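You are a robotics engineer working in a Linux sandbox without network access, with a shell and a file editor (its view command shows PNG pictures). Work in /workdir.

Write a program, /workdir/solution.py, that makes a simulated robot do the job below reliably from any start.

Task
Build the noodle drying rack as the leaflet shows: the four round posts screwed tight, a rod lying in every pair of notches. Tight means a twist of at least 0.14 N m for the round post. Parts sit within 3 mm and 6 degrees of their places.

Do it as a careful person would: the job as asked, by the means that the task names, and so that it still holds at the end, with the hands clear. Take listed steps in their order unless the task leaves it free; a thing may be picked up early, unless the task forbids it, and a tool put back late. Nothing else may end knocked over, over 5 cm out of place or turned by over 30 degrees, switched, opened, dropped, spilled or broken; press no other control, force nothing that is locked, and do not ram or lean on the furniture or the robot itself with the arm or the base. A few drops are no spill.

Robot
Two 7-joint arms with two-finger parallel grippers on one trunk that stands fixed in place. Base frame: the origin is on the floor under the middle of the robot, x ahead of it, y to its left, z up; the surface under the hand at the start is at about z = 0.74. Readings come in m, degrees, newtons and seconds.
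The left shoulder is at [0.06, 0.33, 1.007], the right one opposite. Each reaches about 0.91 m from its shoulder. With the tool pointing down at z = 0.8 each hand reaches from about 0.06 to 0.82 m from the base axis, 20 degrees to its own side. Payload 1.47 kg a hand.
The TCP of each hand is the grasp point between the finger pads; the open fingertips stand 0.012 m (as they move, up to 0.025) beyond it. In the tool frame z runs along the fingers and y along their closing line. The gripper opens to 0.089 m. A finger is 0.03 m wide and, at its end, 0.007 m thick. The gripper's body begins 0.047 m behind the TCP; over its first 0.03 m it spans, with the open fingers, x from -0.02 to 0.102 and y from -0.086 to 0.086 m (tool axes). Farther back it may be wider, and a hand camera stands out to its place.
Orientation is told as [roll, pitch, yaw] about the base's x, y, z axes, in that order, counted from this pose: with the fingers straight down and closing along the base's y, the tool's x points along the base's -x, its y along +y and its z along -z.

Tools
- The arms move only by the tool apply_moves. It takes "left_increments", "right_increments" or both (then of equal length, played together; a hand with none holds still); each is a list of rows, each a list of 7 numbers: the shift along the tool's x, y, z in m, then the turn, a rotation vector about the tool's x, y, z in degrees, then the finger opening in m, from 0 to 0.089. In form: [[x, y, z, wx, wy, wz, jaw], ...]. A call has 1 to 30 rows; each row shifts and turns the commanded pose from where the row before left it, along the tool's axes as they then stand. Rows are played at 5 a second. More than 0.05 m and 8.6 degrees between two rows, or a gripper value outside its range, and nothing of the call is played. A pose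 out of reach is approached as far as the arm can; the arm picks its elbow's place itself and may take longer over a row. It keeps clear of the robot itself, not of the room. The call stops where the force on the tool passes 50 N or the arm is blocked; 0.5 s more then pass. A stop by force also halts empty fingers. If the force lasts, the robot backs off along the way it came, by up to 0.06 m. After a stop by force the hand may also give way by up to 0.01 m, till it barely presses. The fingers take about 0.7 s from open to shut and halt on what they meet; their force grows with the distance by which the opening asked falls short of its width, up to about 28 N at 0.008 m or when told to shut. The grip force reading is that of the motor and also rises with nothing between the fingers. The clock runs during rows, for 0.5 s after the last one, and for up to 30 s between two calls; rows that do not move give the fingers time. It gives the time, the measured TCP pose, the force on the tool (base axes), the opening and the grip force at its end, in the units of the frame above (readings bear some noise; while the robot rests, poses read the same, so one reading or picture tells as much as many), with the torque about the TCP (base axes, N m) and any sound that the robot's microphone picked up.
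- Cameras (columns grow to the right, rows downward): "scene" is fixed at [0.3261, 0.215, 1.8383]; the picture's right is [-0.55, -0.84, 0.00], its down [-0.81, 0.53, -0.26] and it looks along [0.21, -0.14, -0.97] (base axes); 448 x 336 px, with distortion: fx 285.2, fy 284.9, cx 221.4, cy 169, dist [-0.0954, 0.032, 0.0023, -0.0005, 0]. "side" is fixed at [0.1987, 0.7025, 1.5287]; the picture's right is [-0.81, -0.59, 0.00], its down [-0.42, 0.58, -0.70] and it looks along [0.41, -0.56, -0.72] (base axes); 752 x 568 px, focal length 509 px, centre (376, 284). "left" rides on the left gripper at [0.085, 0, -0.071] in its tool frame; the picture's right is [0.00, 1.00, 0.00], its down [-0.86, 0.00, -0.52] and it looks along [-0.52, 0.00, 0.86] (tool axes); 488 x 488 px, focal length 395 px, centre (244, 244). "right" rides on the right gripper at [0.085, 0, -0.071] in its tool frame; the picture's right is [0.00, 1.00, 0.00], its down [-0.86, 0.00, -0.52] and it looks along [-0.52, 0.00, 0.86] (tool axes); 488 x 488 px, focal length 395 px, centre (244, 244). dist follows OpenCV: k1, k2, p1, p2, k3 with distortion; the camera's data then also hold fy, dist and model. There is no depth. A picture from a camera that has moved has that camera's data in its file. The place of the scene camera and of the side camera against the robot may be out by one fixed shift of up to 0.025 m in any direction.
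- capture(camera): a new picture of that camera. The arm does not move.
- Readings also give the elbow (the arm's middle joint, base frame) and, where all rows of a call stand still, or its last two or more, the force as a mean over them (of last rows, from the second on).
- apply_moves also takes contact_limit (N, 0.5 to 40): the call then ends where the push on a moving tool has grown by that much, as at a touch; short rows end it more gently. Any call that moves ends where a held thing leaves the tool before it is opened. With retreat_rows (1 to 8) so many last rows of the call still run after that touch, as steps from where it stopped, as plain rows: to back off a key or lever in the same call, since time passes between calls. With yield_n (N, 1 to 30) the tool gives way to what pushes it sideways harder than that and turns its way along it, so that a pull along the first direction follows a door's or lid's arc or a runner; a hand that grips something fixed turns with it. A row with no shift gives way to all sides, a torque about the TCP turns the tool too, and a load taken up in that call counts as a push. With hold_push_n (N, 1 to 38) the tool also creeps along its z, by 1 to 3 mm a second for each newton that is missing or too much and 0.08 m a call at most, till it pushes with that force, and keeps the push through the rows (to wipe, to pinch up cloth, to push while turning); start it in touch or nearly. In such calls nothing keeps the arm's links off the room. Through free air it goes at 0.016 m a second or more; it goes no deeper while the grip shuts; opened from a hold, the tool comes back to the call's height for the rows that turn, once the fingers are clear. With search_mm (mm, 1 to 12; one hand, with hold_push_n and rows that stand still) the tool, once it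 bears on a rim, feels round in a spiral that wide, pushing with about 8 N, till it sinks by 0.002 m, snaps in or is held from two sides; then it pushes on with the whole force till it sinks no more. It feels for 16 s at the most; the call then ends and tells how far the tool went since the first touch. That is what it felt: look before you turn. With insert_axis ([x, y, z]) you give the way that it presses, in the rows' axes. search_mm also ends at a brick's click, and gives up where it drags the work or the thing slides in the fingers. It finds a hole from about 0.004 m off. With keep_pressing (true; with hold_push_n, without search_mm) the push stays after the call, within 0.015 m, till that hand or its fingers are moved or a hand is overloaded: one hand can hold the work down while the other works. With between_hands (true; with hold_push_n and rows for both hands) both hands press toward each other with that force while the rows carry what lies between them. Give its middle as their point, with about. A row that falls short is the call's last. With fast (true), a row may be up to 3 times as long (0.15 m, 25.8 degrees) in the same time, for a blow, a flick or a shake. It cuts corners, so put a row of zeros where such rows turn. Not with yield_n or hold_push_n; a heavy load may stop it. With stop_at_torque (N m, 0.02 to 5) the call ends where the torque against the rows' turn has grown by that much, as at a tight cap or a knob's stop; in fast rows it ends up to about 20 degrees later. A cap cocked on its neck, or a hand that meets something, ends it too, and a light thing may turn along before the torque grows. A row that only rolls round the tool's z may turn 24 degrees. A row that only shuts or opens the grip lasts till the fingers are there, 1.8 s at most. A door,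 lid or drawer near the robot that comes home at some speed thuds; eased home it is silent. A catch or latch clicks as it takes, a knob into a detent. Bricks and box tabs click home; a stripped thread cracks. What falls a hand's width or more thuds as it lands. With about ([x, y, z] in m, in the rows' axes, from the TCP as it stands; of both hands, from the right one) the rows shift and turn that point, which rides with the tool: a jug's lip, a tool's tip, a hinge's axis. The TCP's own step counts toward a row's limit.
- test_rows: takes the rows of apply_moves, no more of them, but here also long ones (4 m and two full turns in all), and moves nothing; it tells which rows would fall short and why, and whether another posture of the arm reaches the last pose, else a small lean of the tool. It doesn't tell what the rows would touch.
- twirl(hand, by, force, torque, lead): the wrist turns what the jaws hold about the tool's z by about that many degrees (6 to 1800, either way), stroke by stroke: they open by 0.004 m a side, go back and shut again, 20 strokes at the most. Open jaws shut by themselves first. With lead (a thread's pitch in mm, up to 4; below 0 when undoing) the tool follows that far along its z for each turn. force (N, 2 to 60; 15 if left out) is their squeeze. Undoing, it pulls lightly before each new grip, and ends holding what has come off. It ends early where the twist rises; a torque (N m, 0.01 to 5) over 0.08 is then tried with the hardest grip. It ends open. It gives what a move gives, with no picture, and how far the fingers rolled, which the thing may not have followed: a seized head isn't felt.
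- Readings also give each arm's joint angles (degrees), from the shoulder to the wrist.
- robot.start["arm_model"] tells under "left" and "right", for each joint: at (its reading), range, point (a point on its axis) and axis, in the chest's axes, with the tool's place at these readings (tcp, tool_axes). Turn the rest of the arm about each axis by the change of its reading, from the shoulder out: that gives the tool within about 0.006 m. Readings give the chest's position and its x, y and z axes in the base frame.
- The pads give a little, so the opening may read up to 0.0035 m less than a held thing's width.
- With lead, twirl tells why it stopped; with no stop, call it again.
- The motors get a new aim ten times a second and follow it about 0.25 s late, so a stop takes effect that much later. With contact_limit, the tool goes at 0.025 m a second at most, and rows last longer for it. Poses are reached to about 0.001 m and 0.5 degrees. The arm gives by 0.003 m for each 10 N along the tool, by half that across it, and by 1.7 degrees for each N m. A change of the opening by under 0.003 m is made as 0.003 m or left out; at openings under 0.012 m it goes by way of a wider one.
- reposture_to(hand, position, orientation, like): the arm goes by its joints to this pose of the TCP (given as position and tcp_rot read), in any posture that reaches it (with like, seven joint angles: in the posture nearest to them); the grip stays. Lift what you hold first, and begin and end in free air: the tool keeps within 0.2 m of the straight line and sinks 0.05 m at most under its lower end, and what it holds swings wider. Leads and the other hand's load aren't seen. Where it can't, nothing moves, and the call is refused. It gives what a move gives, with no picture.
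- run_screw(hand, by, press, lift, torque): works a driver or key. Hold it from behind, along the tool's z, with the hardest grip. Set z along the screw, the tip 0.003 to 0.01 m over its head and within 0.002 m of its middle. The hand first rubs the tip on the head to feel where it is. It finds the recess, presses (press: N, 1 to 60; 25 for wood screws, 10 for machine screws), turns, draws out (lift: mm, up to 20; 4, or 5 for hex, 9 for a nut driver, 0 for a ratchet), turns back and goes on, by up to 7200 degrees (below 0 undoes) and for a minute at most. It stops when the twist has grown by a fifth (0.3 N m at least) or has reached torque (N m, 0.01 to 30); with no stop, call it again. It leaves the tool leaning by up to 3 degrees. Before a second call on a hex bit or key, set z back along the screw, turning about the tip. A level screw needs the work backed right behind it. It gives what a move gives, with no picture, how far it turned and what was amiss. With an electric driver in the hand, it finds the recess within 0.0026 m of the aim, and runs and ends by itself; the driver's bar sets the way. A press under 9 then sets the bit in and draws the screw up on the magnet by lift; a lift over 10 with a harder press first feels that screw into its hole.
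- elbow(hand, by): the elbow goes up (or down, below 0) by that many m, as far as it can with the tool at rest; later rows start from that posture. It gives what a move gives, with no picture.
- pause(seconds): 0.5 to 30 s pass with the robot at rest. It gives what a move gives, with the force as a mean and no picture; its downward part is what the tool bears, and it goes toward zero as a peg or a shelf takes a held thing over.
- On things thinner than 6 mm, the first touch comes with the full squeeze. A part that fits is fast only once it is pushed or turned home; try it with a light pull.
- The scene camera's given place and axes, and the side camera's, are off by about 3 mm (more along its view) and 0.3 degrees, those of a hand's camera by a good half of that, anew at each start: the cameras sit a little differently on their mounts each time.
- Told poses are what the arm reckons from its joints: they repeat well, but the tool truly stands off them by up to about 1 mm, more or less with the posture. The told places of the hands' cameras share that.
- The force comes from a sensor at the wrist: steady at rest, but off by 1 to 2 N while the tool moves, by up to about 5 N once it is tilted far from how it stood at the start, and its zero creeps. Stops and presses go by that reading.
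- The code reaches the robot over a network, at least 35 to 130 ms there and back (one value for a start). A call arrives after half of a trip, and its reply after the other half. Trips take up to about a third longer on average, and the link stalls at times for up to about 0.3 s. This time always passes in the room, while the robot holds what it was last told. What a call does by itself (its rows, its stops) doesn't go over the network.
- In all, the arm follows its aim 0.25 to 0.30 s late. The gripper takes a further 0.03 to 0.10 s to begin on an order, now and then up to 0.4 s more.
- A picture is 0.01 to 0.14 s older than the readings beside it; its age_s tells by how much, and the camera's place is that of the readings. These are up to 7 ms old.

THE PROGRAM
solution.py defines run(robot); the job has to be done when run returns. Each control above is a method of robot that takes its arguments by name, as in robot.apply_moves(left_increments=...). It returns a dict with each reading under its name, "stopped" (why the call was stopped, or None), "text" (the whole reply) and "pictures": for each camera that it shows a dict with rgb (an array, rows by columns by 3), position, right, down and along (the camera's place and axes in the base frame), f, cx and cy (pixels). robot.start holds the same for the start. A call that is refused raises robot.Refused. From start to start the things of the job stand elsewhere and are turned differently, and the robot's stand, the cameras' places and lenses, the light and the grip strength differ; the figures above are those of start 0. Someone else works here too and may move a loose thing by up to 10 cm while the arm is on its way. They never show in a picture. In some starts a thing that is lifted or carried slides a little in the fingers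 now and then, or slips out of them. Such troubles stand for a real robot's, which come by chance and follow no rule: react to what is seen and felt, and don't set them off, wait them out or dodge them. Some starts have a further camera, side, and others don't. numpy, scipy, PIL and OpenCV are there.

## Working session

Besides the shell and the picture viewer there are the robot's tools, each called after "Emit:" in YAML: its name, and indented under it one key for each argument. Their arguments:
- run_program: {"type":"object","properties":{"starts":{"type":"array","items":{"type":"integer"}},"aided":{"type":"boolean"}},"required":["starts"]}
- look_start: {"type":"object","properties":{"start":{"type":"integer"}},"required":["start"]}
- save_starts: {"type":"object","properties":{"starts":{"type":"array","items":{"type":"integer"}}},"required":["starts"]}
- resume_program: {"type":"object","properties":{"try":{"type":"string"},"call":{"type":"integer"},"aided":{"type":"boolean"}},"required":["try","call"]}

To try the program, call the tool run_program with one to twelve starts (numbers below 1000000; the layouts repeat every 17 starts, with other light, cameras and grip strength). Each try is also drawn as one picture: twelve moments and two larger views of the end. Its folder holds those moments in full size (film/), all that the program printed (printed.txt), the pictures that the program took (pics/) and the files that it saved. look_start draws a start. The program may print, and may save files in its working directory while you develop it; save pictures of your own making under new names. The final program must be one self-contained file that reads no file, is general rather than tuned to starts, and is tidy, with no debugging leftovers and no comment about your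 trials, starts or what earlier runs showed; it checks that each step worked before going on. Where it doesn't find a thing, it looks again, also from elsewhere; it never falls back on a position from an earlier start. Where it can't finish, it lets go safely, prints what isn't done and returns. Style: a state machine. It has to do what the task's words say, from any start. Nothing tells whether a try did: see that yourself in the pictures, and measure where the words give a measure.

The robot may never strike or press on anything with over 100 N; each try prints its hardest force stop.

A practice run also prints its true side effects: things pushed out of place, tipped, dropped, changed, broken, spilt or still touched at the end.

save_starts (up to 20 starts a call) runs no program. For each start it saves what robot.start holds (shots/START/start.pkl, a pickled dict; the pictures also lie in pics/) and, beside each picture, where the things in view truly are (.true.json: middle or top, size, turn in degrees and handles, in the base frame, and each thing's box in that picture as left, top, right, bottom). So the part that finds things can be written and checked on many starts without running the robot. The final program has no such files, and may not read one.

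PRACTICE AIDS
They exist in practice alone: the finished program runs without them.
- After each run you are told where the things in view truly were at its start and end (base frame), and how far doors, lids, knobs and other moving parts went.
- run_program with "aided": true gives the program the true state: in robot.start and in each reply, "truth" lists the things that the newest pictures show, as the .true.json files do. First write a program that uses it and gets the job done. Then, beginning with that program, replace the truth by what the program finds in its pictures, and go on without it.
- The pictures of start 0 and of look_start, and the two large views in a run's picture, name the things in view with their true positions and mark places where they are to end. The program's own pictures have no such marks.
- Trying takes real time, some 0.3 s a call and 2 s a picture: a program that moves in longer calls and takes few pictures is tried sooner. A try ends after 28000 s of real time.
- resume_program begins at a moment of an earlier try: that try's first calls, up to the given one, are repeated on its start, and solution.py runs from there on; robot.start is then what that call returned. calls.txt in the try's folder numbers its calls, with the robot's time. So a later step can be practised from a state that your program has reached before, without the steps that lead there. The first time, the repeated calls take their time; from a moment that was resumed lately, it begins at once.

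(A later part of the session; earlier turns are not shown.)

```bash
cd /workdir; dev/lg 042_start164 425 437 200; echo ...; dev/lg 042_start164 500 660 200 | grep -v "   fit\| fit " | head -150
```

```text
 425 889.8 r 4 p [0.735 -0.0638 0.9983] [0.0 21.9 -138.1] F [0.0 -0.7 -0.4] T [0.13 -0.02 0.04] w 0.0372 j [ 0 32 -15] 
 426 891.2 r 4 p [0.7351 -0.0642 1.0426] [0.0 21.9 -138.1] F [0.0 -0.7 -0.7] T [0.14 -0.04 0.05] w 0.0372 j [ 1 32 -15] 
 426 891.2 CHECK right step 5 round post at [0.125 0.085 0.111]
 427 891.2 fit round post 1 views 1 score 0.74 82 at [ 0.7484 -0.0534 0.94 ] d [-0.7 0.5 0.2] [-0.1 -0.3 -0. ]
 427 891.2 CHOOSE right step 5 round post at [0.125 0.085 0.111]
 428 891.2 APPROACH right step 5 round post at [-0.125 -0.085 0.111]
 428 891.2 plan right [ 0.7394 -0.3102 0.812 ] cost 4.0 lean [ 7.9783 -0.6175] [5.7051 5.3401] grip [-0.0107 0. 0.0923] CARRY
 429 894.4 r 9 p [0.736 -0.3092 0.9115] [-0.3 7.9 176.6] F [0.3 -0.4 -0.5] T [0.07 0.02 0.02] w 0.0372 j [-10 18 12] 
 430 894.4 fit round post 1 views 1 score 0.88 89 at [ 0.7394 -0.3102 0.812 ] d [ 0.1 0.3 -0. ] [ 0. 0.1 -0. ]
 430 894.4 GRASP right step 5 round post at [-0.125 -0.085 0.111]
 431 899.0 r 19 p [0.7376 -0.3098 0.8416] [0.5 8.0 176.7] F [0.4 -0.4 -0.5] T [0.07 0.04 0.02] w 0.0372 j [-9 16 14] cl4.0 
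 432 899.0 fit round post 1 views 1 score 0.89 89 at [ 0.7395 -0.3099 0.8119] d [0. 0.5 0. ] [ 0. -0. 0.]
 433 900.4 r 1 p [0.7376 -0.3099 0.8419] [0.5 8.0 176.7] F [0.4 -0.5 -0.2] T [0.06 0.04 0.02] w 0.0219 j [-9 16 14] 
 434 901.6 r 3 p [0.7371 -0.3105 0.8767] [0.5 8.0 176.7] F [0.4 -0.4 -1.0] T [0.07 0.03 0.02] w 0.0216 j [-9 16 13] 
 434 901.6 CARRY right step 5 round post at [-0.125 -0.085 0.111]
 435 905.0 r 16 p [0.7099 -0.2273 1.0166] [0.6 7.4 -174.1] F [0.3 -0.6 -0.9] T [0.09 0.03 0.02] w 0.0 j [-3 19 9] stopped in row 14 (right hand): the held thing left the tool; the commanded pose is no
 435 905.0 PRINT stopped while trying to bring it over its place and look at both: stopped in row 14 (right hand): the held thing left the tool; the commanded pose is now the measured one
 435 905.0 RECOVER right step 5 round post at [-0.125 -0.085 0.111]
 436 906.0 r 2 p [0.7098 -0.2272 1.0167] [0.5 7.5 -174.1] F [0.4 -0.3 -0.5] T [0.05 0.05 0.03] w 0.0 j [-3 19 9] 
 436 906.0 PRINT a round post slipped out of the fingers
 437 907.0 r 1 p [0.7098 -0.2272 1.0167] [0.5 7.5 -174.1] F [0.4 -0.4 -0.5] T [0.07 0.04 0.03] w 0.0148 j [-3 19 9] 
...
 500 1033.1 r 1 p [0.5159 0.1397 0.9718] [0.1 -0.1 -38.1] F [0.0 0.0 -0.2] T [0.0 -0.01 0.0] w 0.0216 j [ 24 41 -84] 
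 501 1038.5 r 24 p [0.516 0.1393 0.9712] [0.1 -0.2 129.9] F [0.2 -0.1 0.0] T [-0.03 0.01 0.01] w 0.0216 j [40 10 99] st 
 502 1039.5 r 1 p [0.516 0.1393 0.9713] [0.1 -0.2 129.9] F [0.1 0.0 -0.1] T [0.0 0.01 0.01] w 0.0364 j [40 10 99] 
 503 1045.2 r 25 p [0.516 0.1401 0.9727] [0.1 0.0 -38.0] F [0.0 0.1 -0.2] T [-0.01 0.01 0.0] w 0.0364 j [ 24 41 -84] 
 504 1047.0 r 1 p [0.5161 0.1399 0.9729] [0.1 0.0 -38.1] F [-0.1 0.0 -0.1] T [-0.02 -0.01 0.01] w 0.0219 j [ 24 41 -84] 
 505 1052.4 r 24 p [0.5158 0.1394 0.9723] [0.0 0.0 129.6] F [0.1 0.0 2.5] T [-0.05 -0.02 0.01] w 0.0219 j [40 10 99] st 
 506 1053.4 r 1 p [0.5157 0.1395 0.971] [0.0 0.0 129.6] F [0.0 0.1 -0.1] T [-0.01 0.0 0.0] w 0.0367 j [40 10 99] 
 507 1059.0 r 25 p [0.5165 0.1397 0.9721] [0.0 -0.3 -38.1] F [0.1 0.0 -0.2] T [0.0 0.02 0.0] w 0.0367 j [ 24 41 -84] 
 508 1060.6 r 1 p [0.5165 0.1396 0.9721] [0.0 -0.3 -38.1] F [0.0 -0.1 -0.2] T [0.01 0.01 0.01] w 0.0213 j [ 24 41 -83] 
 509 1066.0 r 24 p [0.516 0.1396 0.9717] [0.1 -0.1 129.8] F [0.3 0.1 0.0] T [-0.05 0.02 0.01] w 0.0213 j [40 10 99] st 
 510 1067.1 r 1 p [0.516 0.1396 0.9717] [0.1 -0.1 129.8] F [0.3 0.1 -0.1] T [0.0 0.05 0.0] w 0.0372 j [40 10 99] 
 511 1072.7 r 25 p [0.5157 0.1399 0.9717] [0.1 -0.1 -37.9] F [0.4 0.1 -0.1] T [-0.01 0.05 0.01] w 0.0372 j [ 24 41 -84] 
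 512 1073.9 r 1 p [0.5156 0.14 0.9719] [0.1 -0.1 -37.9] F [0.3 0.1 -0.1] T [-0.01 0.04 0.01] w 0.0219 j [ 24 41 -84] 
 513 1079.4 r 24 p [0.5162 0.1396 0.9713] [0.1 0.0 129.8] F [0.2 -0.3 0.0] T [-0.03 0.01 0.0] w 0.0219 j [40 10 99] st 
 514 1080.4 r 1 p [0.5162 0.1397 0.9714] [0.1 0.0 129.9] F [0.2 0.0 0.0] T [0.01 0.03 0.0] w 0.0367 j [40 10 99] 
 515 1086.0 r 25 p [0.5156 0.1396 0.9725] [0.0 0.0 -37.9] F [0.2 -0.2 0.0] T [0.04 0.04 0.01] w 0.0367 j [ 24 41 -84] 
 516 1088.6 r 1 p [0.5158 0.1398 0.9715] [-0.1 0.0 -38.4] F [0.6 0.1 -0.1] T [0.01 0.08 0.03] w 0.0216 j [ 24 41 -83] 
 517 1094.0 r 24 p [0.5169 0.14 0.9719] [0.2 0.0 129.9] F [0.6 -0.2 0.1] T [-0.02 0.01 0.02] w 0.0216 j [40 10 99] st 
 518 1095.9 r 1 p [0.5165 0.1397 0.9715] [0.2 -0.1 129.9] F [0.2 -0.1 -0.1] T [0.02 0.03 0.0] w 0.0364 j [40 10 99] 
 519 1101.5 r 25 p [0.5164 0.1399 0.9718] [0.1 0.0 -38.0] F [0.1 -0.1 0.1] T [0.02 0.02 0.01] w 0.0364 j [ 24 41 -84] 
 520 1103.1 r 1 p [0.5164 0.14 0.9718] [0.1 -0.1 -38.0] F [0.2 0.0 -0.1] T [0.01 0.03 0.0] w 0.0216 j [ 24 41 -84] 
 521 1108.6 r 24 p [0.5159 0.1395 0.9712] [0.0 0.0 129.8] F [0.2 -0.1 -0.3] T [-0.02 0.03 0.01] w 0.0216 j [40 10 99] st 
 522 1109.6 r 1 p [0.5159 0.1396 0.9713] [0.0 0.0 129.9] F [0.2 0.1 -0.2] T [0.0 0.04 0.0] w 0.0364 j [40 10 99] 
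 523 1115.2 r 25 p [0.5159 0.1397 0.972] [0.1 0.0 -38.3] F [0.3 0.0 -0.2] T [0.02 0.03 0.0] w 0.0364 j [ 24 41 -83] 
 524 1116.2 r 1 p [0.5157 0.14 0.9721] [0.1 0.1 -38.2] F [0.2 0.1 -0.1] T [0.0 0.03 0.01] w 0.0219 j [ 24 41 -83] 
 525 1121.7 r 24 p [0.5161 0.1396 0.9716] [0.1 0.0 129.8] F [0.4 0.1 -0.2] T [-0.04 0.03 0.02] w 0.0219 j [40 10 99] st 
 526 1122.7 r 1 p [0.5161 0.1397 0.9717] [0.1 0.0 129.8] F [0.4 0.3 -0.2] T [-0.03 0.06 0.01] w 0.0367 j [40 10 99] 
 527 1128.3 r 25 p [0.5163 0.1395 0.9719] [0.3 -0.1 -38.0] F [0.3 0.0 -0.1] T [0.01 0.04 0.0] w 0.0367 j [ 24 42 -83] 
 528 1129.9 r 1 p [0.516 0.1395 0.972] [0.0 -0.1 -38.0] F [0.6 0.0 0.0] T [-0.01 0.03 0.02] w 0.0213 j [ 24 41 -84] 
 529 1133.5 r 24 p [0.5161 0.1395 0.9718] [0.0 -0.1 -145.6] F [0.6 0.5 -0.2] T [-0.04 0.02 -0.15] w 0.0213 j [32 25 19] st TORQUE 15
 530 1134.5 r 1 p [0.5161 0.1395 0.9718] [0.0 -0.1 -145.1] F [0.2 0.2 -0.3] T [-0.03 0.02 0.0] w 0.0376 j [32 25 19] 
 530 1134.5 FINAL_TWIST right step 5 round post at [-0.125 -0.085 0.111]
 531 1135.3 r 1 p [0.5154 0.1401 0.9718] [0.0 -0.1 -141.9] F [0.2 0.3 -0.1] T [-0.04 0.04 0.01] w 0.0376 j [32 26 16] 
 532 1136.7 r 4 p [0.5154 0.1402 0.9718] [0.0 -0.1 -141.9] F [0.2 0.3 -0.2] T [-0.05 0.04 0.01] w 0.0376 j [32 26 16] 
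 533 1137.7 r 1 p [0.516 0.1397 0.9718] [0.0 -0.1 -141.8] F [0.5 0.4 -0.2] T [-0.05 0.06 0.05] w 0.0216 j [32 26 16] 
 534 1139.2 r 4 p [0.5159 0.1397 0.9718] [0.0 -0.1 -145.0] F [0.2 0.4 -0.2] T [-0.04 0.03 0.09] w 0.0213 j [32 25 18] 
 535 1140.6 r 4 p [0.5159 0.1397 0.9718] [0.0 -0.1 -147.8] F [0.1 0.4 -0.3] T [-0.03 0.02 0.14] w 0.0213 j [32 25 21] 
 536 1142.0 r 4 p [0.5158 0.1398 0.9718] [0.0 -0.1 -150.7] F [0.3 0.4 -0.2] T [-0.05 0.03 0.2] w 0.0213 j [32 24 24] 
 537 1143.4 r 4 p [0.5158 0.1398 0.9718] [0.0 -0.1 -153.8] F [0.3 0.4 -0.4] T [-0.05 0.02 0.17] w 0.0213 j [33 24 27] 
 538 1144.9 r 4 p [0.5157 0.1399 0.9718] [-0.1 0.2 -157.0] F [0.0 0.1 -0.4] T [0.0 -0.05 0.19] w 0.0216 j [33 23 30] 
 539 1146.3 r 4 p [0.516 0.1396 0.9718] [-0.1 0.2 -159.8] F [-0.1 0.4 -0.5] T [-0.01 0.02 0.21] w 0.0216 j [33 23 32] 
 540 1147.3 r 1 p [0.516 0.1396 0.9718] [-0.1 0.2 -160.4] F [0.1 0.2 -0.4] T [-0.03 0.02 0.0] w 0.0372 j [33 23 33] 
 541 1148.7 r 4 p [0.5159 0.1396 0.9718] [-0.1 0.2 -160.3] F [0.1 0.2 -0.5] T [-0.03 0.01 0.0] w 0.0372 j [33 23 33] 
 541 1148.7 twist 0.210
 542 1150.0 r 3 p [0.5159 0.1396 0.9718] [-0.1 0.2 -160.3] F [0.1 0.3 -0.3] T [-0.04 0.02 0.0] w 0.0372 j [33 23 33] 
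 543 1151.4 r 4 p [0.5157 0.1392 1.0015] [-0.1 0.1 -160.3] F [0.2 0.2 -0.6] T [-0.03 0.03 0.0] w 0.0372 j [34 22 32] 
 544 1152.8 r 4 p [0.5102 0.1342 1.0466] [-0.1 0.2 -160.3] F [0.2 0.3 -0.8] T [-0.03 0.02 0.0] w 0.0372 j [36 22 32] 
 544 1152.8 CHECK right step 5 round post at [-0.125 -0.085 0.111]
 545 1152.8 CHOOSE right step 5 round post at [-0.125 -0.085 0.111]
 546 1152.8 APPROACH right step 5 round post at [0.125 -0.085 0.111]
 546 1152.8 plan right [ 0.6255 -0.1527 0.7586] cost 3.8 lean [13.3291 6.8801] [15.1304 0.0008] grip [-0.0154 0. 0.0151] PUT_DOWN
 547 1158.5 r 17 p [0.5789 -0.177 0.8491] [0.2 14.6 -152.8] F [0.2 -0.2 -0.6] T [0.05 0.01 0.03] w 0.0372 j [ 3 13 -11] 
 548 1158.5 GRASP right step 5 round post at [0.125 -0.085 0.111]
 549 1163.3 r 20 p [0.5797 -0.1758 0.7784] [0.0 15.1 -152.8] F [0.1 -0.1 -0.4] T [0.04 -0.01 0.02] w 0.0372 j [ 5 11 -10] cl4.0 
 551 1164.7 r 1 p [0.5798 -0.1759 0.7784] [0.0 15.1 -152.9] F [-0.1 -0.3 -0.5] T [0.04 -0.02 0.02] w 0.0213 j [ 5 11 -10] 
 552 1165.9 r 3 p [0.5791 -0.1758 0.8127] [0.0 15.0 -152.8] F [0.1 0.0 -1.0] T [0.03 0.0 0.02] w 0.0213 j [ 4 12 -11] 
 552 1165.9 PUT_DOWN right step 5 round post at [0.125 -0.085 0.111]
 553 1168.9 r 11 p [0.5634 -0.2324 0.8117] [0.1 15.5 -179.7] F [0.2 0.0 -0.8] T [0.01 0.02 0.02] w 0.0213 j [ 9 2 20] 
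 554 1171.1 r 8 p [0.5628 -0.2329 0.7822] [0.1 15.4 -179.7] F [0.4 -0.2 -0.7] T [0.03 0.05 0.02] w 0.0213 j [10 0 22] cl4.0 
 555 1173.0 r 9 p [0.5633 -0.2326 0.7782] [0.1 15.5 -179.7] F [0.5 0.1 -0.4] T [0.01 0.03 0.02] w 0.0213 j [10 0 22] cl3.0 TOUCH 7
 556 1174.5 r 3 p [0.5632 -0.2326 0.7782] [0.1 15.5 -179.7] F [0.2 0.0 -0.6] T [0.02 0.0 0.02] w 0.0372 j [10 0 22] 
 557 1175.9 r 4 p [0.5548 -0.2327 0.8069] [0.1 15.4 -179.7] F [0.2 0.0 -0.6] T [0.02 0.01 0.01] w 0.0372 j [10 1 21] 
 558 1177.3 r 4 p [0.5553 -0.2322 0.8528] [-0.1 15.4 180.0] F [0.0 0.0 -0.6] T [0.02 -0.01 0.02] w 0.0372 j [ 9 3 18] 
 559 1179.5 r 8 p [0.5433 -0.3141 1.0863] [-0.2 27.9 -179.5] F [0.1 -0.4 -0.8] T [0.08 -0.03 0.07] w 0.0887 j [ 5 -3 3] 
 561 1181.3 r 5 p [0.5439 -0.1589 1.0885] [-0.1 27.8 -170.9] F [0.3 -0.1 -0.7] T [0.05 -0.01 0.03] w 0.0887 j [11 9 14] 
 562 1181.3 CHOOSE right step 5 round post at [0.125 -0.085 0.111]
 563 1181.3 APPROACH right step 5 round post at [0.125 -0.085 0.111]
 563 1181.3 plan right [ 0.6155 -0.2332 0.7591] cost 16.2 lean [-29.9999 0.0778] [57.3323 16.8545] grip [-0.0458 0. 0.0492] CARRY
 564 1184.2 r 9 p [0.617 -0.2331 0.8485] [0.1 -29.7 180.0] F [-0.2 1.1 0.0] T [-0.15 -0.01 0.07] w 0.0367 j [6 3 9] 
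 565 1184.2 GRASP right step 5 round post at [0.125 -0.085 0.111]
 566 1188.8 r 19 p [0.6179 -0.2322 0.7794] [0.2 -30.3 180.0] F [-0.2 1.0 0.4] T [-0.13 -0.05 0.06] w 0.0367 j [7 3 8] cl4.0 
 568 1190.0 r 1 p [0.6178 -0.2322 0.7795] [0.2 -30.3 180.0] F [-0.1 1.1 0.3] T [-0.15 -0.03 0.07] w 0.0216 j [7 3 8] 
 569 1191.2 r 3 p [0.618 -0.2324 0.8148] [0.2 -30.3 180.0] F [-0.3 0.9 -0.1] T [-0.12 -0.06 0.05] w 0.0216 j [7 3 9] 
 569 1191.2 CARRY right step 5 round post at [0.125 -0.085 0.111]
 570 1197.3 r 25 p [0.6164 -0.068 0.9883] [0.3 59.8 -163.8] F [-0.1 -0.9 -0.7] T [0.15 -0.05 0.17] w 0.0216 j [ 34 -12 137] 
 571 1198.9 r 4 p [0.5549 -0.0676 0.9883] [0.2 59.8 -163.4] F [-0.3 -0.7 -0.6] T [0.13 -0.04 0.14] w 0.0216 j [ 36 -10 133] 
 572 1198.9 SEAT right step 5 round post at [0.125 -0.085 0.111]
 573 1202.7 r 15 p [0.5652 -0.1056 0.9779] [-0.9 59.9 -164.9] F [0.0 -1.1 0.1] T [0.17 -0.1 0.18] w 0.0213 j [ 34 -13 148] cl8.0 TOUCH 14
 573 1202.7 PRINT step 5 round post at [0.125 -0.085 0.111]: it does not go in
 574 1203.9 r 3 p [0.5647 -0.1056 1.0128] [-0.4 59.5 -164.4] F [-0.1 -0.9 -1.0] T [0.15 -0.09 0.15] w 0.0213 j [ 32 -12 130] 
 574 1203.9 CARRY right step 5 round post at [0.125 -0.085 0.111]
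 575 1205.8 r 6 p [0.578 -0.1454 0.9877] [0.1 59.1 -164.0] F [-0.1 -1.2 -1.0] T [0.17 -0.07 0.18] w 0.0213 j [ 36 -19 157] 
 576 1205.8 SEAT right step 5 round post at [0.125 -0.085 0.111]
 577 1209.8 r 18 p [0.5654 -0.1065 0.9777] [0.3 60.1 -164.0] F [0.4 -1.0 0.1] T [0.16 -0.09 0.17] w 0.0213 j [ 37 -15 146] cl8.0 TOUCH 16
 577 1209.8 PRINT step 5 round post at [0.125 -0.085 0.111]: it does not go in
 578 1211.9 r 3 p [0.5648 -0.1074 1.0111] [0.3 60.1 -164.0] F [-0.1 -0.8 -0.5] T [0.13 -0.03 0.14] w 0.0213 j [ 35 -15 132] 
 578 1211.9 SET_ASIDE right step 5 round post at [0.125 -0.085 0.111]
 579 1211.9 PUT_DOWN right step 5 round post at [0.125 -0.085 0.111]
 580 1216.5 r 17 p [0.5767 -0.1908 1.0111] [-4.4 46.0 -102.2] F [-0.9 -0.2 -0.7] T [0.1 -0.11 -0.09] w 0.0213 j [ 12 -30 73] 
 581 1219.0 r 17 p [0.5795 -0.2116 1.0122] [-4.4 53.6 -86.6] F [-1.0 -0.1 -0.5] T [0.07 -0.1 -0.12] w 0.0213 j [-13 22 84] 
 581 1219.0 PRINT stopped while trying to lay it on a bare spot instead: the arm fell short
 581 1219.0 RECOVER right step 5 round post at [0.125 -0.085 0.111]
 582 1220.8 r 2 p [0.5795 -0.2116 1.0123] [-4.4 53.6 -86.6] F [-0.9 0.0 -0.5] T [0.06 -0.09 -0.1] w 0.0213 j [-13 22 84] 
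 583 1221.9 r 3 p [0.5788 -0.2128 1.0257] [-3.6 53.5 -86.1] F [-1.0 -0.1 -0.7] T [0.08 -0.09 -0.11] w 0.0213 j [-16 47 93] 
 584 1222.7 r 24 p [0.5769 -0.2116 1.0332] [-3.6 53.5 -86.1] F [-1.2 0.1 -0.7] T [0.07 -0.11 -0.14] w 0.0213 j [-16 47 94] 
 584 1222.7 SET_ASIDE right step 5 round post at [0.125 -0.085 0.111]
 585 1222.7 PUT_DOWN right step 5 round post at [0.125 -0.085 0.111]
 586 1229.4 r 28 p [0.5524 -0.2015 1.0333] [-24.9 -7.8 57.4] F [0.5 0.0 -1.1] T [0.02 0.03 0.02] w 0.0213 j [ 56 -47 -42] 
 587 1235.4 r 27 p [0.5385 -0.1954 0.8454] [-0.4 60.3 135.9] F [0.7 0.1 0.0] T [0.07 0.11 -0.03] w 0.0213 j [ 94 -84 -117] 
 588 1237.0 r 8 p [0.5384 -0.1961 0.8373] [-0.4 60.3 135.9] F [1.3 -0.3 1.0] T [0.02 0.06 -0.03] w 0.0213 j [ 93 -83 -116] cl4.0 TOUCH 5
 589 1238.4 r 3 p [0.5376 -0.1952 0.8373] [-0.4 60.3 135.9] F [0.8 0.0 0.0] T [0.05 0.09 -0.03] w 0.0372 j [ 94 -83 -116] 
 590 1239.8 r 4 p [0.5192 -0.1777 0.8524] [-0.5 60.3 135.8] F [0.9 -0.1 0.2] T [0.07 0.13 -0.03] w 0.0372 j [ 97 -85 -115] 
 591 1241.2 r 4 p [0.5196 -0.1777 0.8972] [-0.4 60.3 135.9] F [0.9 0.1 -0.1] T [0.02 0.08 -0.05] w 0.0372 j [ 97 -88 -118] 
 592 1246.7 r 24 p [0.5005 -0.2334 0.9929] [-7.8 -40.5 -18.1] F [0.7 -0.4 -0.3] T [0.05 0.07 0.03] w 0.0887 j [ 89 -118 -17] 
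 593 1252.1 r 24 p [0.4811 -0.2907 1.0875] [-0.5 27.9 -177.6] F [0.1 -0.6 -0.7] T [0.11 -0.05 0.06] w 0.0887 j [ 78 -120 131] 
 595 1253.9 r 5 p [0.4812 -0.1365 1.0869] [0.1 27.7 -168.4] F [0.4 -0.2 -0.7] T [0.06 -0.01 0.06] w 0.0887 j [ 89 -114 146] 
 596 1253.9 PRINT a round post is not where it was seen
 596 1253.9 SURVEY right step 5 round post at [0.125 -0.085 0.111]
 597 1256.9 r 11 p [0.3618 -0.471 1.1103] [-5.1 14.1 159.5] F [0.6 -0.2 -0.6] T [0.04 0.06 0.03] w 0.0887 j [ 63 -124 136] 
 598 1263.2 reposture right [0.3618 -0.4714 1.1103] [-5.0 14.1 159.7] [-18.5 -39.3 -7.7 131.2 1.3 74.2 -5.5] 
 599 1264.0 r 1 p [0.3609 -0.4707 1.111] [-5.5 14.2 159.0] F [0.3 -0.1 -0.5] T [0.01 0.01 0.02] w 0.0887 j [-19 -8 -5] 
 600 1265.4 r 4 p [0.4626 -0.5012 1.0878] [0.0 27.6 168.8] F [0.3 -0.5 -0.5] T [0.07 0.01 0.06] w 0.0887 j [-14 -10 -14] 
 602 1267.5 r 6 p [0.6718 -0.5042 1.0867] [-0.1 27.8 172.1] F [0.3 -0.4 -0.8] T [0.05 -0.01 0.05] w 0.0887 j [-10 -8 -14] 
 604 1269.4 r 6 p [0.6715 -0.3107 1.0882] [0.2 28.4 -179.0] F [0.4 -0.3 -0.5] T [0.06 0.01 0.04] w 0.0887 j [2 0 2] 
 606 1271.3 r 6 p [0.4617 -0.3115 1.0868] [0.1 28.3 -178.5] F [0.4 -0.7 -0.6] T [0.11 0.02 0.07] w 0.0887 j [2 0 2] 
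 608 1273.2 r 6 p [0.4639 -0.1187 1.0883] [0.0 27.7 -166.9] F [0.4 -0.5 -0.5] T [0.11 0.0 0.07] w 0.0887 j [10 18 14] 
 609 1274.3 reposture right [0.4641 -0.1188 1.0885] [-0.1 27.8 -166.9] [23.5 -24.5 6.2 130.7 -6.9 47.2 20.1] 
 611 1276.3 r 6 p [0.6718 -0.1173 1.0865] [0.2 27.7 -170.7] F [0.4 -0.5 -0.8] T [0.1 0.0 0.07] w 0.0887 j [18 3 15] 
 613 1280.7 r 14 p [0.3618 -0.4697 1.1104] [-5.4 14.2 159.3] F [0.3 -0.1 -0.6] T [0.02 0.02 0.02] w 0.0887 j [ 0 -19 5] 
 614 1282.8 reposture right [0.3618 -0.4695 1.1111] [-5.4 14.2 159.3] [-24.5 -39.1 -3.6 131.2 5.0 74.5 -8.3] 
 615 1284.2 l 4 p [0.4622 0.4049 1.0871] [-0.2 28.0 -174.9] F [0.3 -0.9 -0.4] T [0.1 0.06 0.04] w 0.0887 j [-18 5 -12] 
 617 1286.9 l 6 p [0.6715 0.4079 1.0883] [0.0 28.0 -176.4] F [-0.2 -0.5 -0.4] T [0.03 -0.01 0.0] w 0.0887 j [-17 10 -5] 
 619 1289.7 l 6 p [0.6714 0.2142 1.0874] [0.1 28.0 174.7] F [0.1 -0.6 -0.2] T [0.04 0.05 0.03] w 0.0887 j [-5 17 10] 
 621 1291.7 l 6 p [0.4622 0.2159 1.0869] [0.2 28.0 172.4] F [0.3 -0.1 0.2] T [-0.02 0.09 -0.01] w 0.0887 j [-2 16 2] 
 623 1293.8 l 6 p [0.464 0.0221 1.0875] [-0.2 28.2 162.4] F [0.3 -0.5 0.0] T [0.03 0.08 0.01] w 0.0887 j [ 0 37 20] 
 624 1295.3 reposture left [0.4642 0.0221 1.0879] [-0.2 28.3 162.5] [33.5 -13.8 7.0 121.3 -12.8 46.9 29.8] 
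 626 1298.0 l 6 p [0.6725 0.019 1.0875] [0.1 27.9 166.8] F [0.2 -0.7 -0.1] T [0.06 0.06 0.03] w 0.0887 j [27 2 20] 
 628 1302.6 l 7 p [0.4989 -0.0087 1.2093] [-0.1 27.9 161.9] F [-0.1 -0.5 0.0] T [0.03 0.03 0.02] w 0.0887 j [33 8 26] 
 630 1305.0 l 4 p [0.4966 0.1159 1.2108] [-0.1 28.3 167.2] F [0.3 -0.6 0.0] T [0.06 0.09 0.03] w 0.0887 j [28 1 18] 
 632 1306.5 l 4 p [0.6243 0.1147 1.211] [0.1 28.0 169.9] F [-0.5 -0.5 0.1] T [0.03 -0.02 0.02] w 0.0887 j [24 -2 14] 
 634 1308.9 l 4 p [0.6257 -0.0094 1.2105] [0.2 27.8 164.9] F [0.0 -0.7 -0.2] T [0.07 0.02 0.04] w 0.0887 j [32 3 20] 
 635 1308.9 searched round post [0.747] 6s []
 635 1308.9 searched round post [0.744 0.766 np.float64(0.883)] 16s [np.float64(0.8) np.float64(0.7)]
 635 1308.9 found round post [ 0.5573 -0.2628 0.771 ] axis [-0.1685 0.9319 -0.3212] x [-0.0607 0.3154 0.947 ] 0.80
 635 1308.9 SHIFT_BASE left step 5 round post at [0.125 -0.085 0.111]
 635 1308.9 CHOOSE left step 5 round post at [0.125 -0.085 0.111]
 636 1340.4 l 16 p [0.3599 0.4705 1.1101] [5.1 14.2 -159.5] F [0.4 -0.9 0.1] T [0.12 0.09 0.03] w 0.0887 j [ 10 -25 11] 
 637 1342.0 reposture left [0.36 0.4711 1.1105] [4.9 14.2 -159.5] [-26.7 -39.4 -2.3 131.5 5.6 74.5 -9.6] 
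 638 1342.0 APPROACH right step 5 round post at [0.125 -0.085 0.111]
 638 1342.0 plan right [ 0.5573 -0.2628 0.771 ] cost 4.2 lean [ 1.4238 -7.8723] [-10.7344 -0.2011] grip [ 0.0776 -0. -0.0007] PUT_DOWN
 639 1345.2 r 12 p [0.5542 -0.2462 0.8487] [0.1 7.9 100.3] F [0.1 0.1 -0.5] T [-0.02 0.02 0.0] w 0.0367 j [-22 36 109] 
 640 1345.2 GRASP right step 5 round post at [0.125 -0.085 0.111]
 641 1349.8 r 19 p [0.555 -0.2457 0.7801] [-0.3 8.4 100.2] F [0.1 0.2 -0.1] T [-0.02 0.01 -0.01] w 0.0367 j [-19 32 117] cl4.0 
 643 1351.2 r 1 p [0.555 -0.2457 0.7802] [-0.3 8.4 100.2] F [0.0 0.1 -0.3] T [-0.03 0.0 0.0] w 0.0213 j [-19 32 117] 
 644 1352.4 r 3 p [0.5546 -0.2458 0.8155] [-0.3 8.3 100.2] F [-0.3 0.1 -0.7] T [-0.01 -0.03 0.0] w 0.0213 j [-20 35 113] 
 644 1352.4 PUT_DOWN right step 5 round post at [0.125 -0.085 0.111]
 645 1356.9 r 19 p [0.596 -0.232 0.8081] [0.0 -11.3 179.7] F [-0.4 0.4 -0.5] T [-0.05 -0.05 0.0] w 0.0213 j [-28 47 30] 
 646 1359.1 r 8 p [0.5968 -0.2316 0.779] [0.0 -11.2 179.7] F [-0.2 0.3 -0.4] T [-0.04 -0.03 0.0] w 0.0213 j [-26 45 30] cl4.0 
 647 1361.1 r 9 p [0.5967 -0.2319 0.775] [0.0 -11.2 179.7] F [-0.4 0.1 0.2] T [-0.03 -0.02 -0.01] w 0.0213 j [-26 45 30] cl3.0 TOUCH 7
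 648 1362.5 r 3 p [0.5967 -0.2319 0.775] [0.0 -11.2 179.7] F [-0.3 0.1 0.0] T [-0.01 -0.04 -0.01] w 0.0372 j [-26 45 30] 
```

```bash
cd /workdir; sed -n 1,60p src/b_parts.py; dev/lg 042_start164 437 500 200 | grep "found\|searched\|plan"; dev/lg 042_start164 545 578 200 | grep " fit "
```

```text
# ---------------------------------------------------------------- the parts

TABLE, TRAY, BASE_TOP = 0.740, 0.748, 0.766
BASE_HALF = np.array([0.150, 0.110])
HOLES = [(x, y) for x in (-0.125, 0.125) for y in (-0.085, 0.085)]
NOTCHES = (-0.051, -0.017, 0.017, 0.051)
POST, RAIL_BODY, ROD_RADIUS = 0.095, 0.016, 0.006
TENON, STUD, PIN = 0.014, 0.028, 0.024
POST_HALF = 0.01087     # as a post with its eased edges shows in a picture


class Shape:
    """A body made of convex solids, with points along its edges and a chain of balls for clearance."""

    def __init__(self, name):
        self.name = name
        self.solids, self.flanks = [], []
        self.edges, self.balls = np.zeros((0, 4, 3)), np.zeros((0, 4))

    def edge(self, a, b, face, other_face, spacing=0.004):
        count = max(1, round(length(b - a) / spacing))
        samples = [[a + (b - a) * (k + 0.5) / count, unit(b - a), face, other_face] for k in range(count)]
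        self.edges = np.concatenate([self.edges, samples])

    def prism(self, profile, half_width, middle=0.0, glued=False):
        """A convex (x, z) polygon drawn out along y; if glued, its first side lies on another solid."""
        corners = np.array([[x, middle, z] for x, z in profile])
        normals = unit(np.cross(np.roll(corners, -1, 0) - corners, Y))
        normals *= np.sign(np.sum(normals * (corners - corners.mean(0)), 1))[:, None]
        for k, (a, b) in enumerate(zip(corners, np.roll(corners, -1, 0))):
            self.edge(a - half_width * Y, a + half_width * Y, normals[k], normals[k - 1])
            for side in (-1, 1) if k or not glued else ():
                self.edge(a + side * half_width * Y, b + side * half_width * Y, normals[k], side * Y)
        offsets = np.append(np.sum(normals * corners, 1), [half_width + middle, half_width - middle])
        self.solids.append((np.vstack([normals, Y, -Y]), offsets))
        return self

    def box(self, x, y, z):
        profile = [(x[0], z[0]), (x[1], z[0]), (x[1], z[1]), (x[0], z[1])]
        return self.prism(profile, abs(y[1] - y[0]) / 2, (y[0] + y[1]) / 2)

    def ring(self, centre, axis, radius, sides, slopes=(90.0, 90.0)):
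        """A round edge between two faces whose normals rise toward `axis` by these angles."""
        across = turn(axis, 180.0 / sides) @ np.roll(axis, 1)
        for k in range(sides):
            out = turn(axis, 360.0 * (k + 0.5) / sides) @ across
            along = np.cross(axis, out) * radius * np.tan(np.pi / sides)
            middle = np.asarray(centre) + radius * out
            faces = [toward(slope)[0] * out + toward(slope)[1] * axis for slope in slopes]
            self.edge(middle - along, middle + along, *faces, spacing=0.003)
        return self

    def lathe(self, *profile):
        """A convex solid turned about z, from (radius, height) points in rising order."""
        profile = np.array(profile)
        slopes = [-90.0, *(heading(np.diff(profile, axis=0)) - 90.0), 90.0]
        normals, offsets = [-Z, Z], [-profile[0, 1], profile[-1, 1]]
        for (radius, height), below, above in zip(profile, slopes, slopes[1:]):
            self.ring(height * Z, Z, radius, 16 if radius > 0.005 else 6, (below, above))
 474 956.2 searched round post [0.747] 5s []
 474 956.2 searched round post [0.744 0.766 np.float64(0.883)] 14s [np.float64(0.75) np.float64(0.7)]
 474 956.2 found round post [ 0.6255 -0.1527 0.7586] axis [ 0.8886 0.4587 -0.0023] x [0.002 0.0011 1. ] 0.75
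 477 987.6 plan right [ 0.7395 -0.3704 0.8117] cost 4.4 lean [ 7.8832 -1.3854] [4.6485 6.1965] grip [-0.0106 0. 0.0923] CARRY
 545 1152.8 fit round post 1 views 1 score 0.79 89 at [0.5149 0.1394 0.94 ] d [0.5 0.5 0.4] [ 0. -0.2 -0. ]
 548 1158.5 fit round post 1 views 1 score 0.67 78 at [ 0.6255 -0.1527 0.7586] d [0.6 0.7 0.4] [-0. 0. -0.3]
 550 1163.3 fit round post 1 views 1 score 0.81 64 at [ 0.6261 -0.152 0.7591] d [-0.5 -0.1 1.1] [-0. 0.1 -0.1]
 562 1181.3 fit round post 1 views 2 score 0.70 160 at [ 0.615 -0.2321 0.7603] d [ 0.4 -1.2 -1.2] [ 0. -0.1 -0.3]
 565 1184.2 fit round post 1 views 1 score 0.78 79 at [ 0.6155 -0.2332 0.7591] d [0.7 0.6 0.8] [0. 0.2 0.2]
 567 1188.8 fit round post 1 views 1 score 0.76 87 at [ 0.6162 -0.2326 0.7599] d [0.5 0.3 0.2] [-0. 0.1 -0.1]
 572 1198.9 fit base 14 views 1 score 0.55 268 at [ 0.585 -0.1006 0.877 ] d [-2.8 0.4 -0.3] [ 0. 0. -0.4]
 572 1198.9 fit round post 1 views 1 score 0.57 57 at [ 0.5665 -0.0642 0.9813] d [-0.6 0.2 0.1] [-0.1 -0.3 0. ]
 572 1198.9 fit round post 1 views 1 score 0.57 57 at [ 0.5665 -0.0642 0.9813] d [-0.7 0.2 4.1] [-0.1 -0.3 0. ]
 572 1198.9 fit round post 1 views 1 score 0.57 57 at [ 0.5665 -0.0642 0.9813] d [-0.7 0.2 4.1] [-0.1 -0.3 0. ]
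 572 1198.9 fit round post 1 views 1 score 0.25 57 at [ 0.5665 -0.0642 0.9813] d [-1.5 0. 2.8] [-0.7 4.3 0.1]
 572 1198.9 fit round post 1 views 1 score 0.26 61 at [ 0.5665 -0.0642 0.9813] d [-7.2 -1.5 -0.7] [-2. 5.7 0.1]
 572 1198.9 fit round post 1 views 1 score 0.31 22 at [ 0.5665 -0.0642 0.9813] d [-1.6 -0. -2.2] [-0.4 0.5 -0.1]
 572 1198.9 fit round post 1 views 1 score 0.23 61 at [ 0.5665 -0.0642 0.9813] d [-4.3 -1.6 0.7] [-1. 3.2 -0. ]
 572 1198.9 fit round post 1 views 1 score 0.17 73 at [ 0.5665 -0.0642 0.9813] d [10.7 3.5 6.7] [ 1.2 -3.8 0.1]
 572 1198.9 fit round post 1 views 1 score 0.17 62 at [ 0.5665 -0.0642 0.9813] d [-5.1 -2.3 2.4] [-0.4 1.9 -0.1]
 576 1205.8 fit base 14 views 1 score 0.72 261 at [ 0.585 -0.1006 0.877 ] d [-1.9 -1. -0.6] [ 0. 0. -0.5]
 576 1205.8 fit round post 1 views 1 score 0.55 55 at [ 0.5896 -0.1421 0.9805] d [-0.4 0.1 0.7] [-0.1 0.6 0. ]
 576 1205.8 fit round post 1 views 1 score 0.55 55 at [ 0.5896 -0.1421 0.9805] d [-0.4 0.1 4.8] [-0.1 0.6 0. ]
 576 1205.8 fit round post 1 views 1 score 0.55 55 at [ 0.5896 -0.1421 0.9805] d [-0.4 0.1 4.8] [-0.2 0.7 0. ]
 576 1205.8 fit round post 1 views 1 score 0.31 57 at [ 0.5896 -0.1421 0.9805] d [ 0.2 -0.3 -2.4] [-0.5 2.8 0. ]
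 576 1205.8 fit round post 1 views 1 score 0.39 58 at [ 0.5896 -0.1421 0.9805] d [-2.9 -0.6 5.1] [ 1. -3.5 0. ]
 576 1205.8 fit round post 1 views 1 score 0.34 28 at [ 0.5896 -0.1421 0.9805] d [ 3.3 1.2 -4.2] [ 0.5 -2.3 -0. ]
 576 1205.8 fit round post 1 views 1 score 0.21 60 at [ 0.5896 -0.1421 0.9805] d [-2.4 -0.6 -2.2] [-1.4 4. 0.1]
 576 1205.8 fit round post 1 views 1 score 0.18 65 at [ 0.5896 -0.1421 0.9805] d [1.1 0.8 1.8] [-0.7 2.1 -0. ]
 576 1205.8 fit round post 1 views 1 score 0.17 60 at [ 0.5896 -0.1421 0.9805] d [-4.5 -1.6 0.7] [ 1.3 -4.5 -0. ]
```

```bash
cd /workdir; sed -n 258,298p src/e_scene.py; cat src/c2_search.py; cat dev/mt.py
```

```text
        """Looks all over the table for the base, with what stands on it; tells whether it was seen."""
        def match(guess, shift, spin, one_camera=True):
            guess = guess @ pose(rotation=turn(Z, 180 * (guess[:3, 0] @ self.base.pose[:3, 0] < 0)))
            rack = [Part(part.shape, guess @ inverse(self.base.pose) @ part.pose) for part in self.rack()]
            found = fit(rack, from_one_camera(rack[0], views) if one_camera else views, [], guess,
                        [shift, shift, 0.0, 0.0, 0.0, spin])
            return found.score * (found.seen > 300), found.motion @ guess

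        guesses = Survey(views).candidates(BASE, RESTS[BASE][0], TABLE, 16) + [self.base]
        matches = sorted((match(guess.pose, 0.004, 1.5) for guess in guesses), key=lambda entry: -entry[0])
        matches += [match(where, 0.015, 2.0) for _, where in matches[:3]]       # its rods and rims look alike
        score, where = max(matches, key=lambda entry: entry[0])
        if score > FAIR_FIT:
            self.move_rack(match(where, 0.004, 1.5, one_camera=False)[1] @ inverse(self.base.pose))
        return score > FAIR_FIT

    def is_borne(self, part):
        """Whether the part rests low down, on the base or on other parts, and reaches into nothing."""
        balls, contact = part.balls(), max(overlap(part, other) for other in self.others(part))
        outside = outside_base(self.base.pose, balls[:, :3])
        if np.any((outside < -0.004) & (balls[:, 2] < BASE_TOP - 0.008 * (part.shape is SQUARE_POST))):
            return False
        if contact > 0.005 or self.ground and np.mean(self.ground.heights[Ground.cells(balls)] > TRAY + 0.005) > 0.2:
            return False
        return lowest(part) < (BASE_TOP + 0.006 if outside.min() < 0.0 else TRAY + 0.016) or contact > -0.005

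    def find_loose(self, views, shape, floors, rests, tries):
        """Matches for the missing parts of one shape, each with its score."""
        survey, matches = Survey(views, self.others(self.base)), []
        area = self.ground is None or self.ground.heights < TRAY + 0.005
        for floor, rest in itertools.product(floors, rests):
            for guess in survey.candidates(shape, rest, floor, tries * (1 + self.missing(shape)), area):
                contact = max(overlap(guess, other) for other in self.others())
                if floor <= BASE_TOP or contact > -0.008:
                    score = self.locate(guess, views, 0.003, 1.5)
                    if score and self.is_borne(guess):
                        matches.append((score, guess))
        return matches

    def doubt(self, part):
        """How much less a match counts where there was a false one before, or along the base's look-alike rim."""

# ---------------------------------------------------------------- searching the table

CELL = 0.002
FEATURES = ("upright", "wood", "red wood")
EDGE_HEADINGS = range(0, 180, 15)
LYING = np.array([[0.0, 0.0, 1.0], [0.0, -1.0, 0.0], [1.0, 0.0, 0.0]])     # z along the table, x up

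# How a part can rest: its axes, the height of its origin over what carries it, and the headings to try.
Rest = namedtuple("Rest", "rotation height headings")
STANDING = {SQUARE_POST: Rest(np.eye(3), TENON, range(0, 90, 10)), ROUND_POST: Rest(np.eye(3), 0.0, [0])}
RESTS = {BASE: [Rest(np.eye(3), BASE_TOP - TABLE, np.arange(0, 180, 1.5))],
         SQUARE_POST: [STANDING[SQUARE_POST], Rest(LYING, 0.011, range(0, 360, 4))],
         ROUND_POST: [STANDING[ROUND_POST], Rest(LYING, 0.011, range(0, 360, 4))],
         RAIL: [Rest(LYING, 0.0, range(0, 180, 3)), Rest(LYING @ turn(Z, 90), 0.011, range(0, 360, 3)),
                Rest(LYING @ turn(Z, 180), 0.025, range(0, 180, 3))],
         ROD: [Rest(LYING, 0.012, np.arange(0, 180, 1.5))]}


def leaning_rests(shape):
    """The ways in which a part can lie with one end propped up on something."""
    span = np.ptp(shape.balls[:, 2])
    lifts = np.arange(0.018, (0.8 if shape is ROD else 0.6) * span, 0.018)
    for rest, lift in itertools.product(RESTS[shape], [*lifts, *-lifts] if shape in STANDING else lifts):
        if rest is not STANDING.get(shape):
            rotation = turn(Y, np.degrees(np.arcsin(lift / span))) @ rest.rotation
            yield Rest(rotation, -np.min(shape.edges[:, 0] @ rotation[2]), np.arange(0, 360, rest.headings[1]))


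def spread_out(items, count):
    return items[np.linspace(0, len(items) - 1, count).astype(int)]


def mean_at(maps, offsets):
    """For every cell, the mean of the maps' values (bytes) at their offsets from that cell, from 0 to 1."""
    total = np.zeros(maps[0].shape, np.uint16)
    rows, columns = total.shape
    for values, (i, j) in zip(maps, np.rint(offsets[:, :2] / CELL).astype(int)):
        source = values[max(i, 0):rows + min(i, 0), max(j, 0):columns + min(j, 0)]
        total[max(-i, 0):rows - max(i, 0), max(-j, 0):columns - max(j, 0)] += source
    return total / np.float32(255 * len(maps))


class Survey:
    """Several views laid onto level planes, to look for resting parts where none of the `known` ones is."""

    grid = np.dstack(np.meshgrid(np.arange(0.24, 0.96, CELL), np.arange(-0.76, 0.76, CELL), indexing="ij"))

    def __init__(self, views, known=()):
        self.views = views
        self.unexplained = [1 - view.silhouette(known) for view in views]
        self.levels = {}

    def layers(self, height):
        """For each view: the cells it spans, its colours there and where they count."""
        points = np.dstack([self.grid, np.full(self.grid.shape[:2], height)])
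        for view, unexplained in zip(self.views, self.unexplained):
            coarse = points[::4, ::4]
            valid = view.covers(view.project(coarse), 6)
            valid[valid] = view.unhidden(coarse[valid], view.in_hand, 0.003)
            if valid.sum() > 20:
                cells = tuple(slice(4 * index.min(), 4 * index.max() + 1) for index in np.nonzero(valid))
                pixels = view.project(points[cells])
                valid = np.kron(valid, np.ones((4, 4), np.uint8))[cells]
                valid = cv2.erode(valid, np.ones((3, 3))) * view.covers(pixels) * sampled(unexplained, pixels)
                yield view, cells, sampled(cv2.GaussianBlur(view.colour, (0, 0), 0.8), pixels), valid

    def colours(self, height):
        total, count = np.zeros((*self.grid.shape[:2], 3)), np.zeros(self.grid.shape[:2])
        for _, cells, colour, valid in self.layers(height):
            total[cells] += colour * valid[..., None]
            count[cells] += valid
        return total / np.maximum(count, 1)[..., None]

    def evidence(self, level):
        """Maps of how well the views agree, at a height (cm), on each of the FEATURES and EDGE_HEADINGS."""
        if level not in self.levels:
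            total, count = np.zeros((*self.grid.shape[:2], 5), np.float32), np.zeros(self.grid.shape[:2], np.float32)
            for view, cells, colour, valid in self.layers(level / 100):
                field = edge_field(colour) / (cv2.GaussianBlur(colour.mean(2), (0, 0), 2)[..., None] + 20) ** 2
                field = unit(field) * saturated(length(field), 1.5 * FAINT_EDGE)[..., None]
                away = 2 * np.radians(heading(self.grid[cells] - view.pose[:2, 3]))
                upright = field[..., 0] * np.cos(away) - field[..., 1] * np.sin(away)
                total[cells] += np.dstack([upright, *material(colour), field]) * valid[..., None]
                count[cells] += valid
            total /= count[..., None] + 0.3
            maps = {feature: total[..., k] for k, feature in enumerate(FEATURES)}
            maps.update({angle: total[..., 3:] @ toward(-2 * angle)[:2].astype(np.float32) for angle in EDGE_HEADINGS})
            maps = {kind: cv2.GaussianBlur(np.maximum(values, 0.0), (0, 0), 0.7) for kind, values in maps.items()}
            self.levels[level] = {kind: cv2.convertScaleAbs(values, alpha=255) for kind, values in maps.items()}
        return self.levels[level]

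    def support(self, points, kinds, height):
        """For a part's origin over every cell, the mean evidence at its `points`."""
        maps = [self.evidence(round(100 * (height + point[2])))[kind] for point, kind in zip(points, kinds)]
        return mean_at(maps, points)

    def candidates(self, shape, rest, floor, count, area=True):
        """The likeliest poses of `shape` resting in this way on something at height `floor`, in the cells of `area`."""
        above = rest.rotation.T @ (3.0 * Z + 0.001 * X)
        points, directions = shape.outline(above)
        keep = ~shape.hides(above, points, -0.0003) & (np.abs(directions @ rest.rotation[2]) < 0.8)
        points, directions = points[keep] @ rest.rotation.T, directions[keep] @ rest.rotation.T
        groups = [np.flatnonzero((np.abs(directions[:, 0]) > 0.7) == lengthwise) for lengthwise in (True, False)]
        chosen = np.concatenate([spread_out(group, size) for group, size in zip(groups, (40, 24))])
        corners = np.array(list(itertools.product((-0.011, 0.011), (-0.011, 0.011), np.arange(0.01, POST, 0.02))))
        inside = spread_out(shape.balls[shape.balls[:, 3] > 0.005, :3], 9) @ rest.rotation.T
        height = floor + rest.height
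        best, best_heading = np.zeros((2, *self.grid.shape[:2]), np.float32)
        for angle in rest.headings:
            headings = 15 * (np.rint((heading(directions[chosen]) + angle) / 15).astype(int) % 12)
            total = self.support(points[chosen] @ turn(Z, angle).T, headings, height)
            if rest is STANDING[SQUARE_POST]:
                total = 0.35 * total + self.support(corners @ turn(Z, angle).T, itertools.repeat("upright"), height)
            total *= self.support(inside @ turn(Z, angle).T, itertools.repeat(FEATURES[1 + (shape is RAIL)]), height)
            best_heading[total > best] = angle
            best = np.maximum(best, total)
        peaks = np.argwhere((best == cv2.dilate(best, np.ones((9, 9)))) & (best > 0.08) & area)
        peaks = peaks[np.argsort(-best[tuple(peaks.T)])[:count]]
        return [Part(shape, pose([*self.grid[i, j], height], turn(Z, best_heading[i, j]) @ rest.rotation))
                for i, j in peaks]


def from_one_camera(part, views):
    """The views of the camera that sees more of the part; the two arms never quite agree."""
    groups = [[view for view in views if view.camera == camera] for camera in ("left", "right")]
    return max(groups, key=lambda group: sum(view.covers(view.project(part.balls()[:, :3])).mean() for view in group))


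def has_its_colour(part, score, views, others):
    """Whether the part's place shows the part's colour; the better its outline matched, the less of that is asked."""
    right = []
    for view in views:
        balls = part.balls()[part.shape.balls[:, 3] > 0.005]
        points = balls[:, :3] + balls[:, 3:] * unit(view.pose[:3, 3] - balls[:, :3])
        points = points[view.covers(view.project(points))]
        points = points[view.unhidden(points, view.in_hand + others, 0.002)]
        if len(points):
            right.extend(material(sampled(view.colour, view.project(points)[None])[0])[part.shape is RAIL])
    return np.mean(right or [0]) > np.interp(score, (0.5, 0.65, 0.8), (0.6, 0.25, -0.05))


def lowest(part):
    return np.min(part.balls() @ (0, 0, 1, -1))


def overlap(a, b):
    """How deep two parts reach into each other (below zero: the gap between them)."""
    first, second = a.balls(), b.balls()
    depth = (first[:, 3:] + second[:, 3] - length(first[:, None, :3] - second[:, :3])).max()
    between_teeth = {a.shape, b.shape} == {ROD, RAIL}
    return depth - np.clip(depth, 0.0, 0.009) if between_teeth else depth

"""mt.py run from to [cols] [scale] -> montage of captured pictures"""
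import sys,pickle,cv2,numpy as np,os
run,a,b=sys.argv[1],int(sys.argv[2]),int(sys.argv[3]); cols=int(sys.argv[4]) if len(sys.argv)>4 else 4; sc=float(sys.argv[5]) if len(sys.argv)>5 else 0.8
first,calls=pickle.load(open(f'/workdir/runs/{run}/calls.pkl','rb')); ims=[]
for i,(n,k,r) in enumerate(calls,1):
    if a<=i<=b and n=='capture':
        im=cv2.imdecode(r['pictures'][k['camera']]['png'],1)[...,::-1]; im=cv2.resize(im,None,fx=sc,fy=sc,interpolation=cv2.INTER_AREA if sc<1 else cv2.INTER_CUBIC)
        cv2.putText(im,f'{i}{k["camera"][0]}',(4,16),0,0.5,(0,255,255),1); ims.append(im)
while len(ims)%cols: ims.append(ims[0]*0)
if os.path.exists('/workdir/v/a.png'): os.remove('/workdir/v/a.png')
cv2.imwrite('/workdir/v/a.png',np.vstack([np.hstack(ims[i:i+cols]) for i in range(0,len(ims),cols)]))
```

```bash
cd /workdir; python3 dev/mt.py 042_start164 546 577 4 0.9
```

```text
(no output)
```

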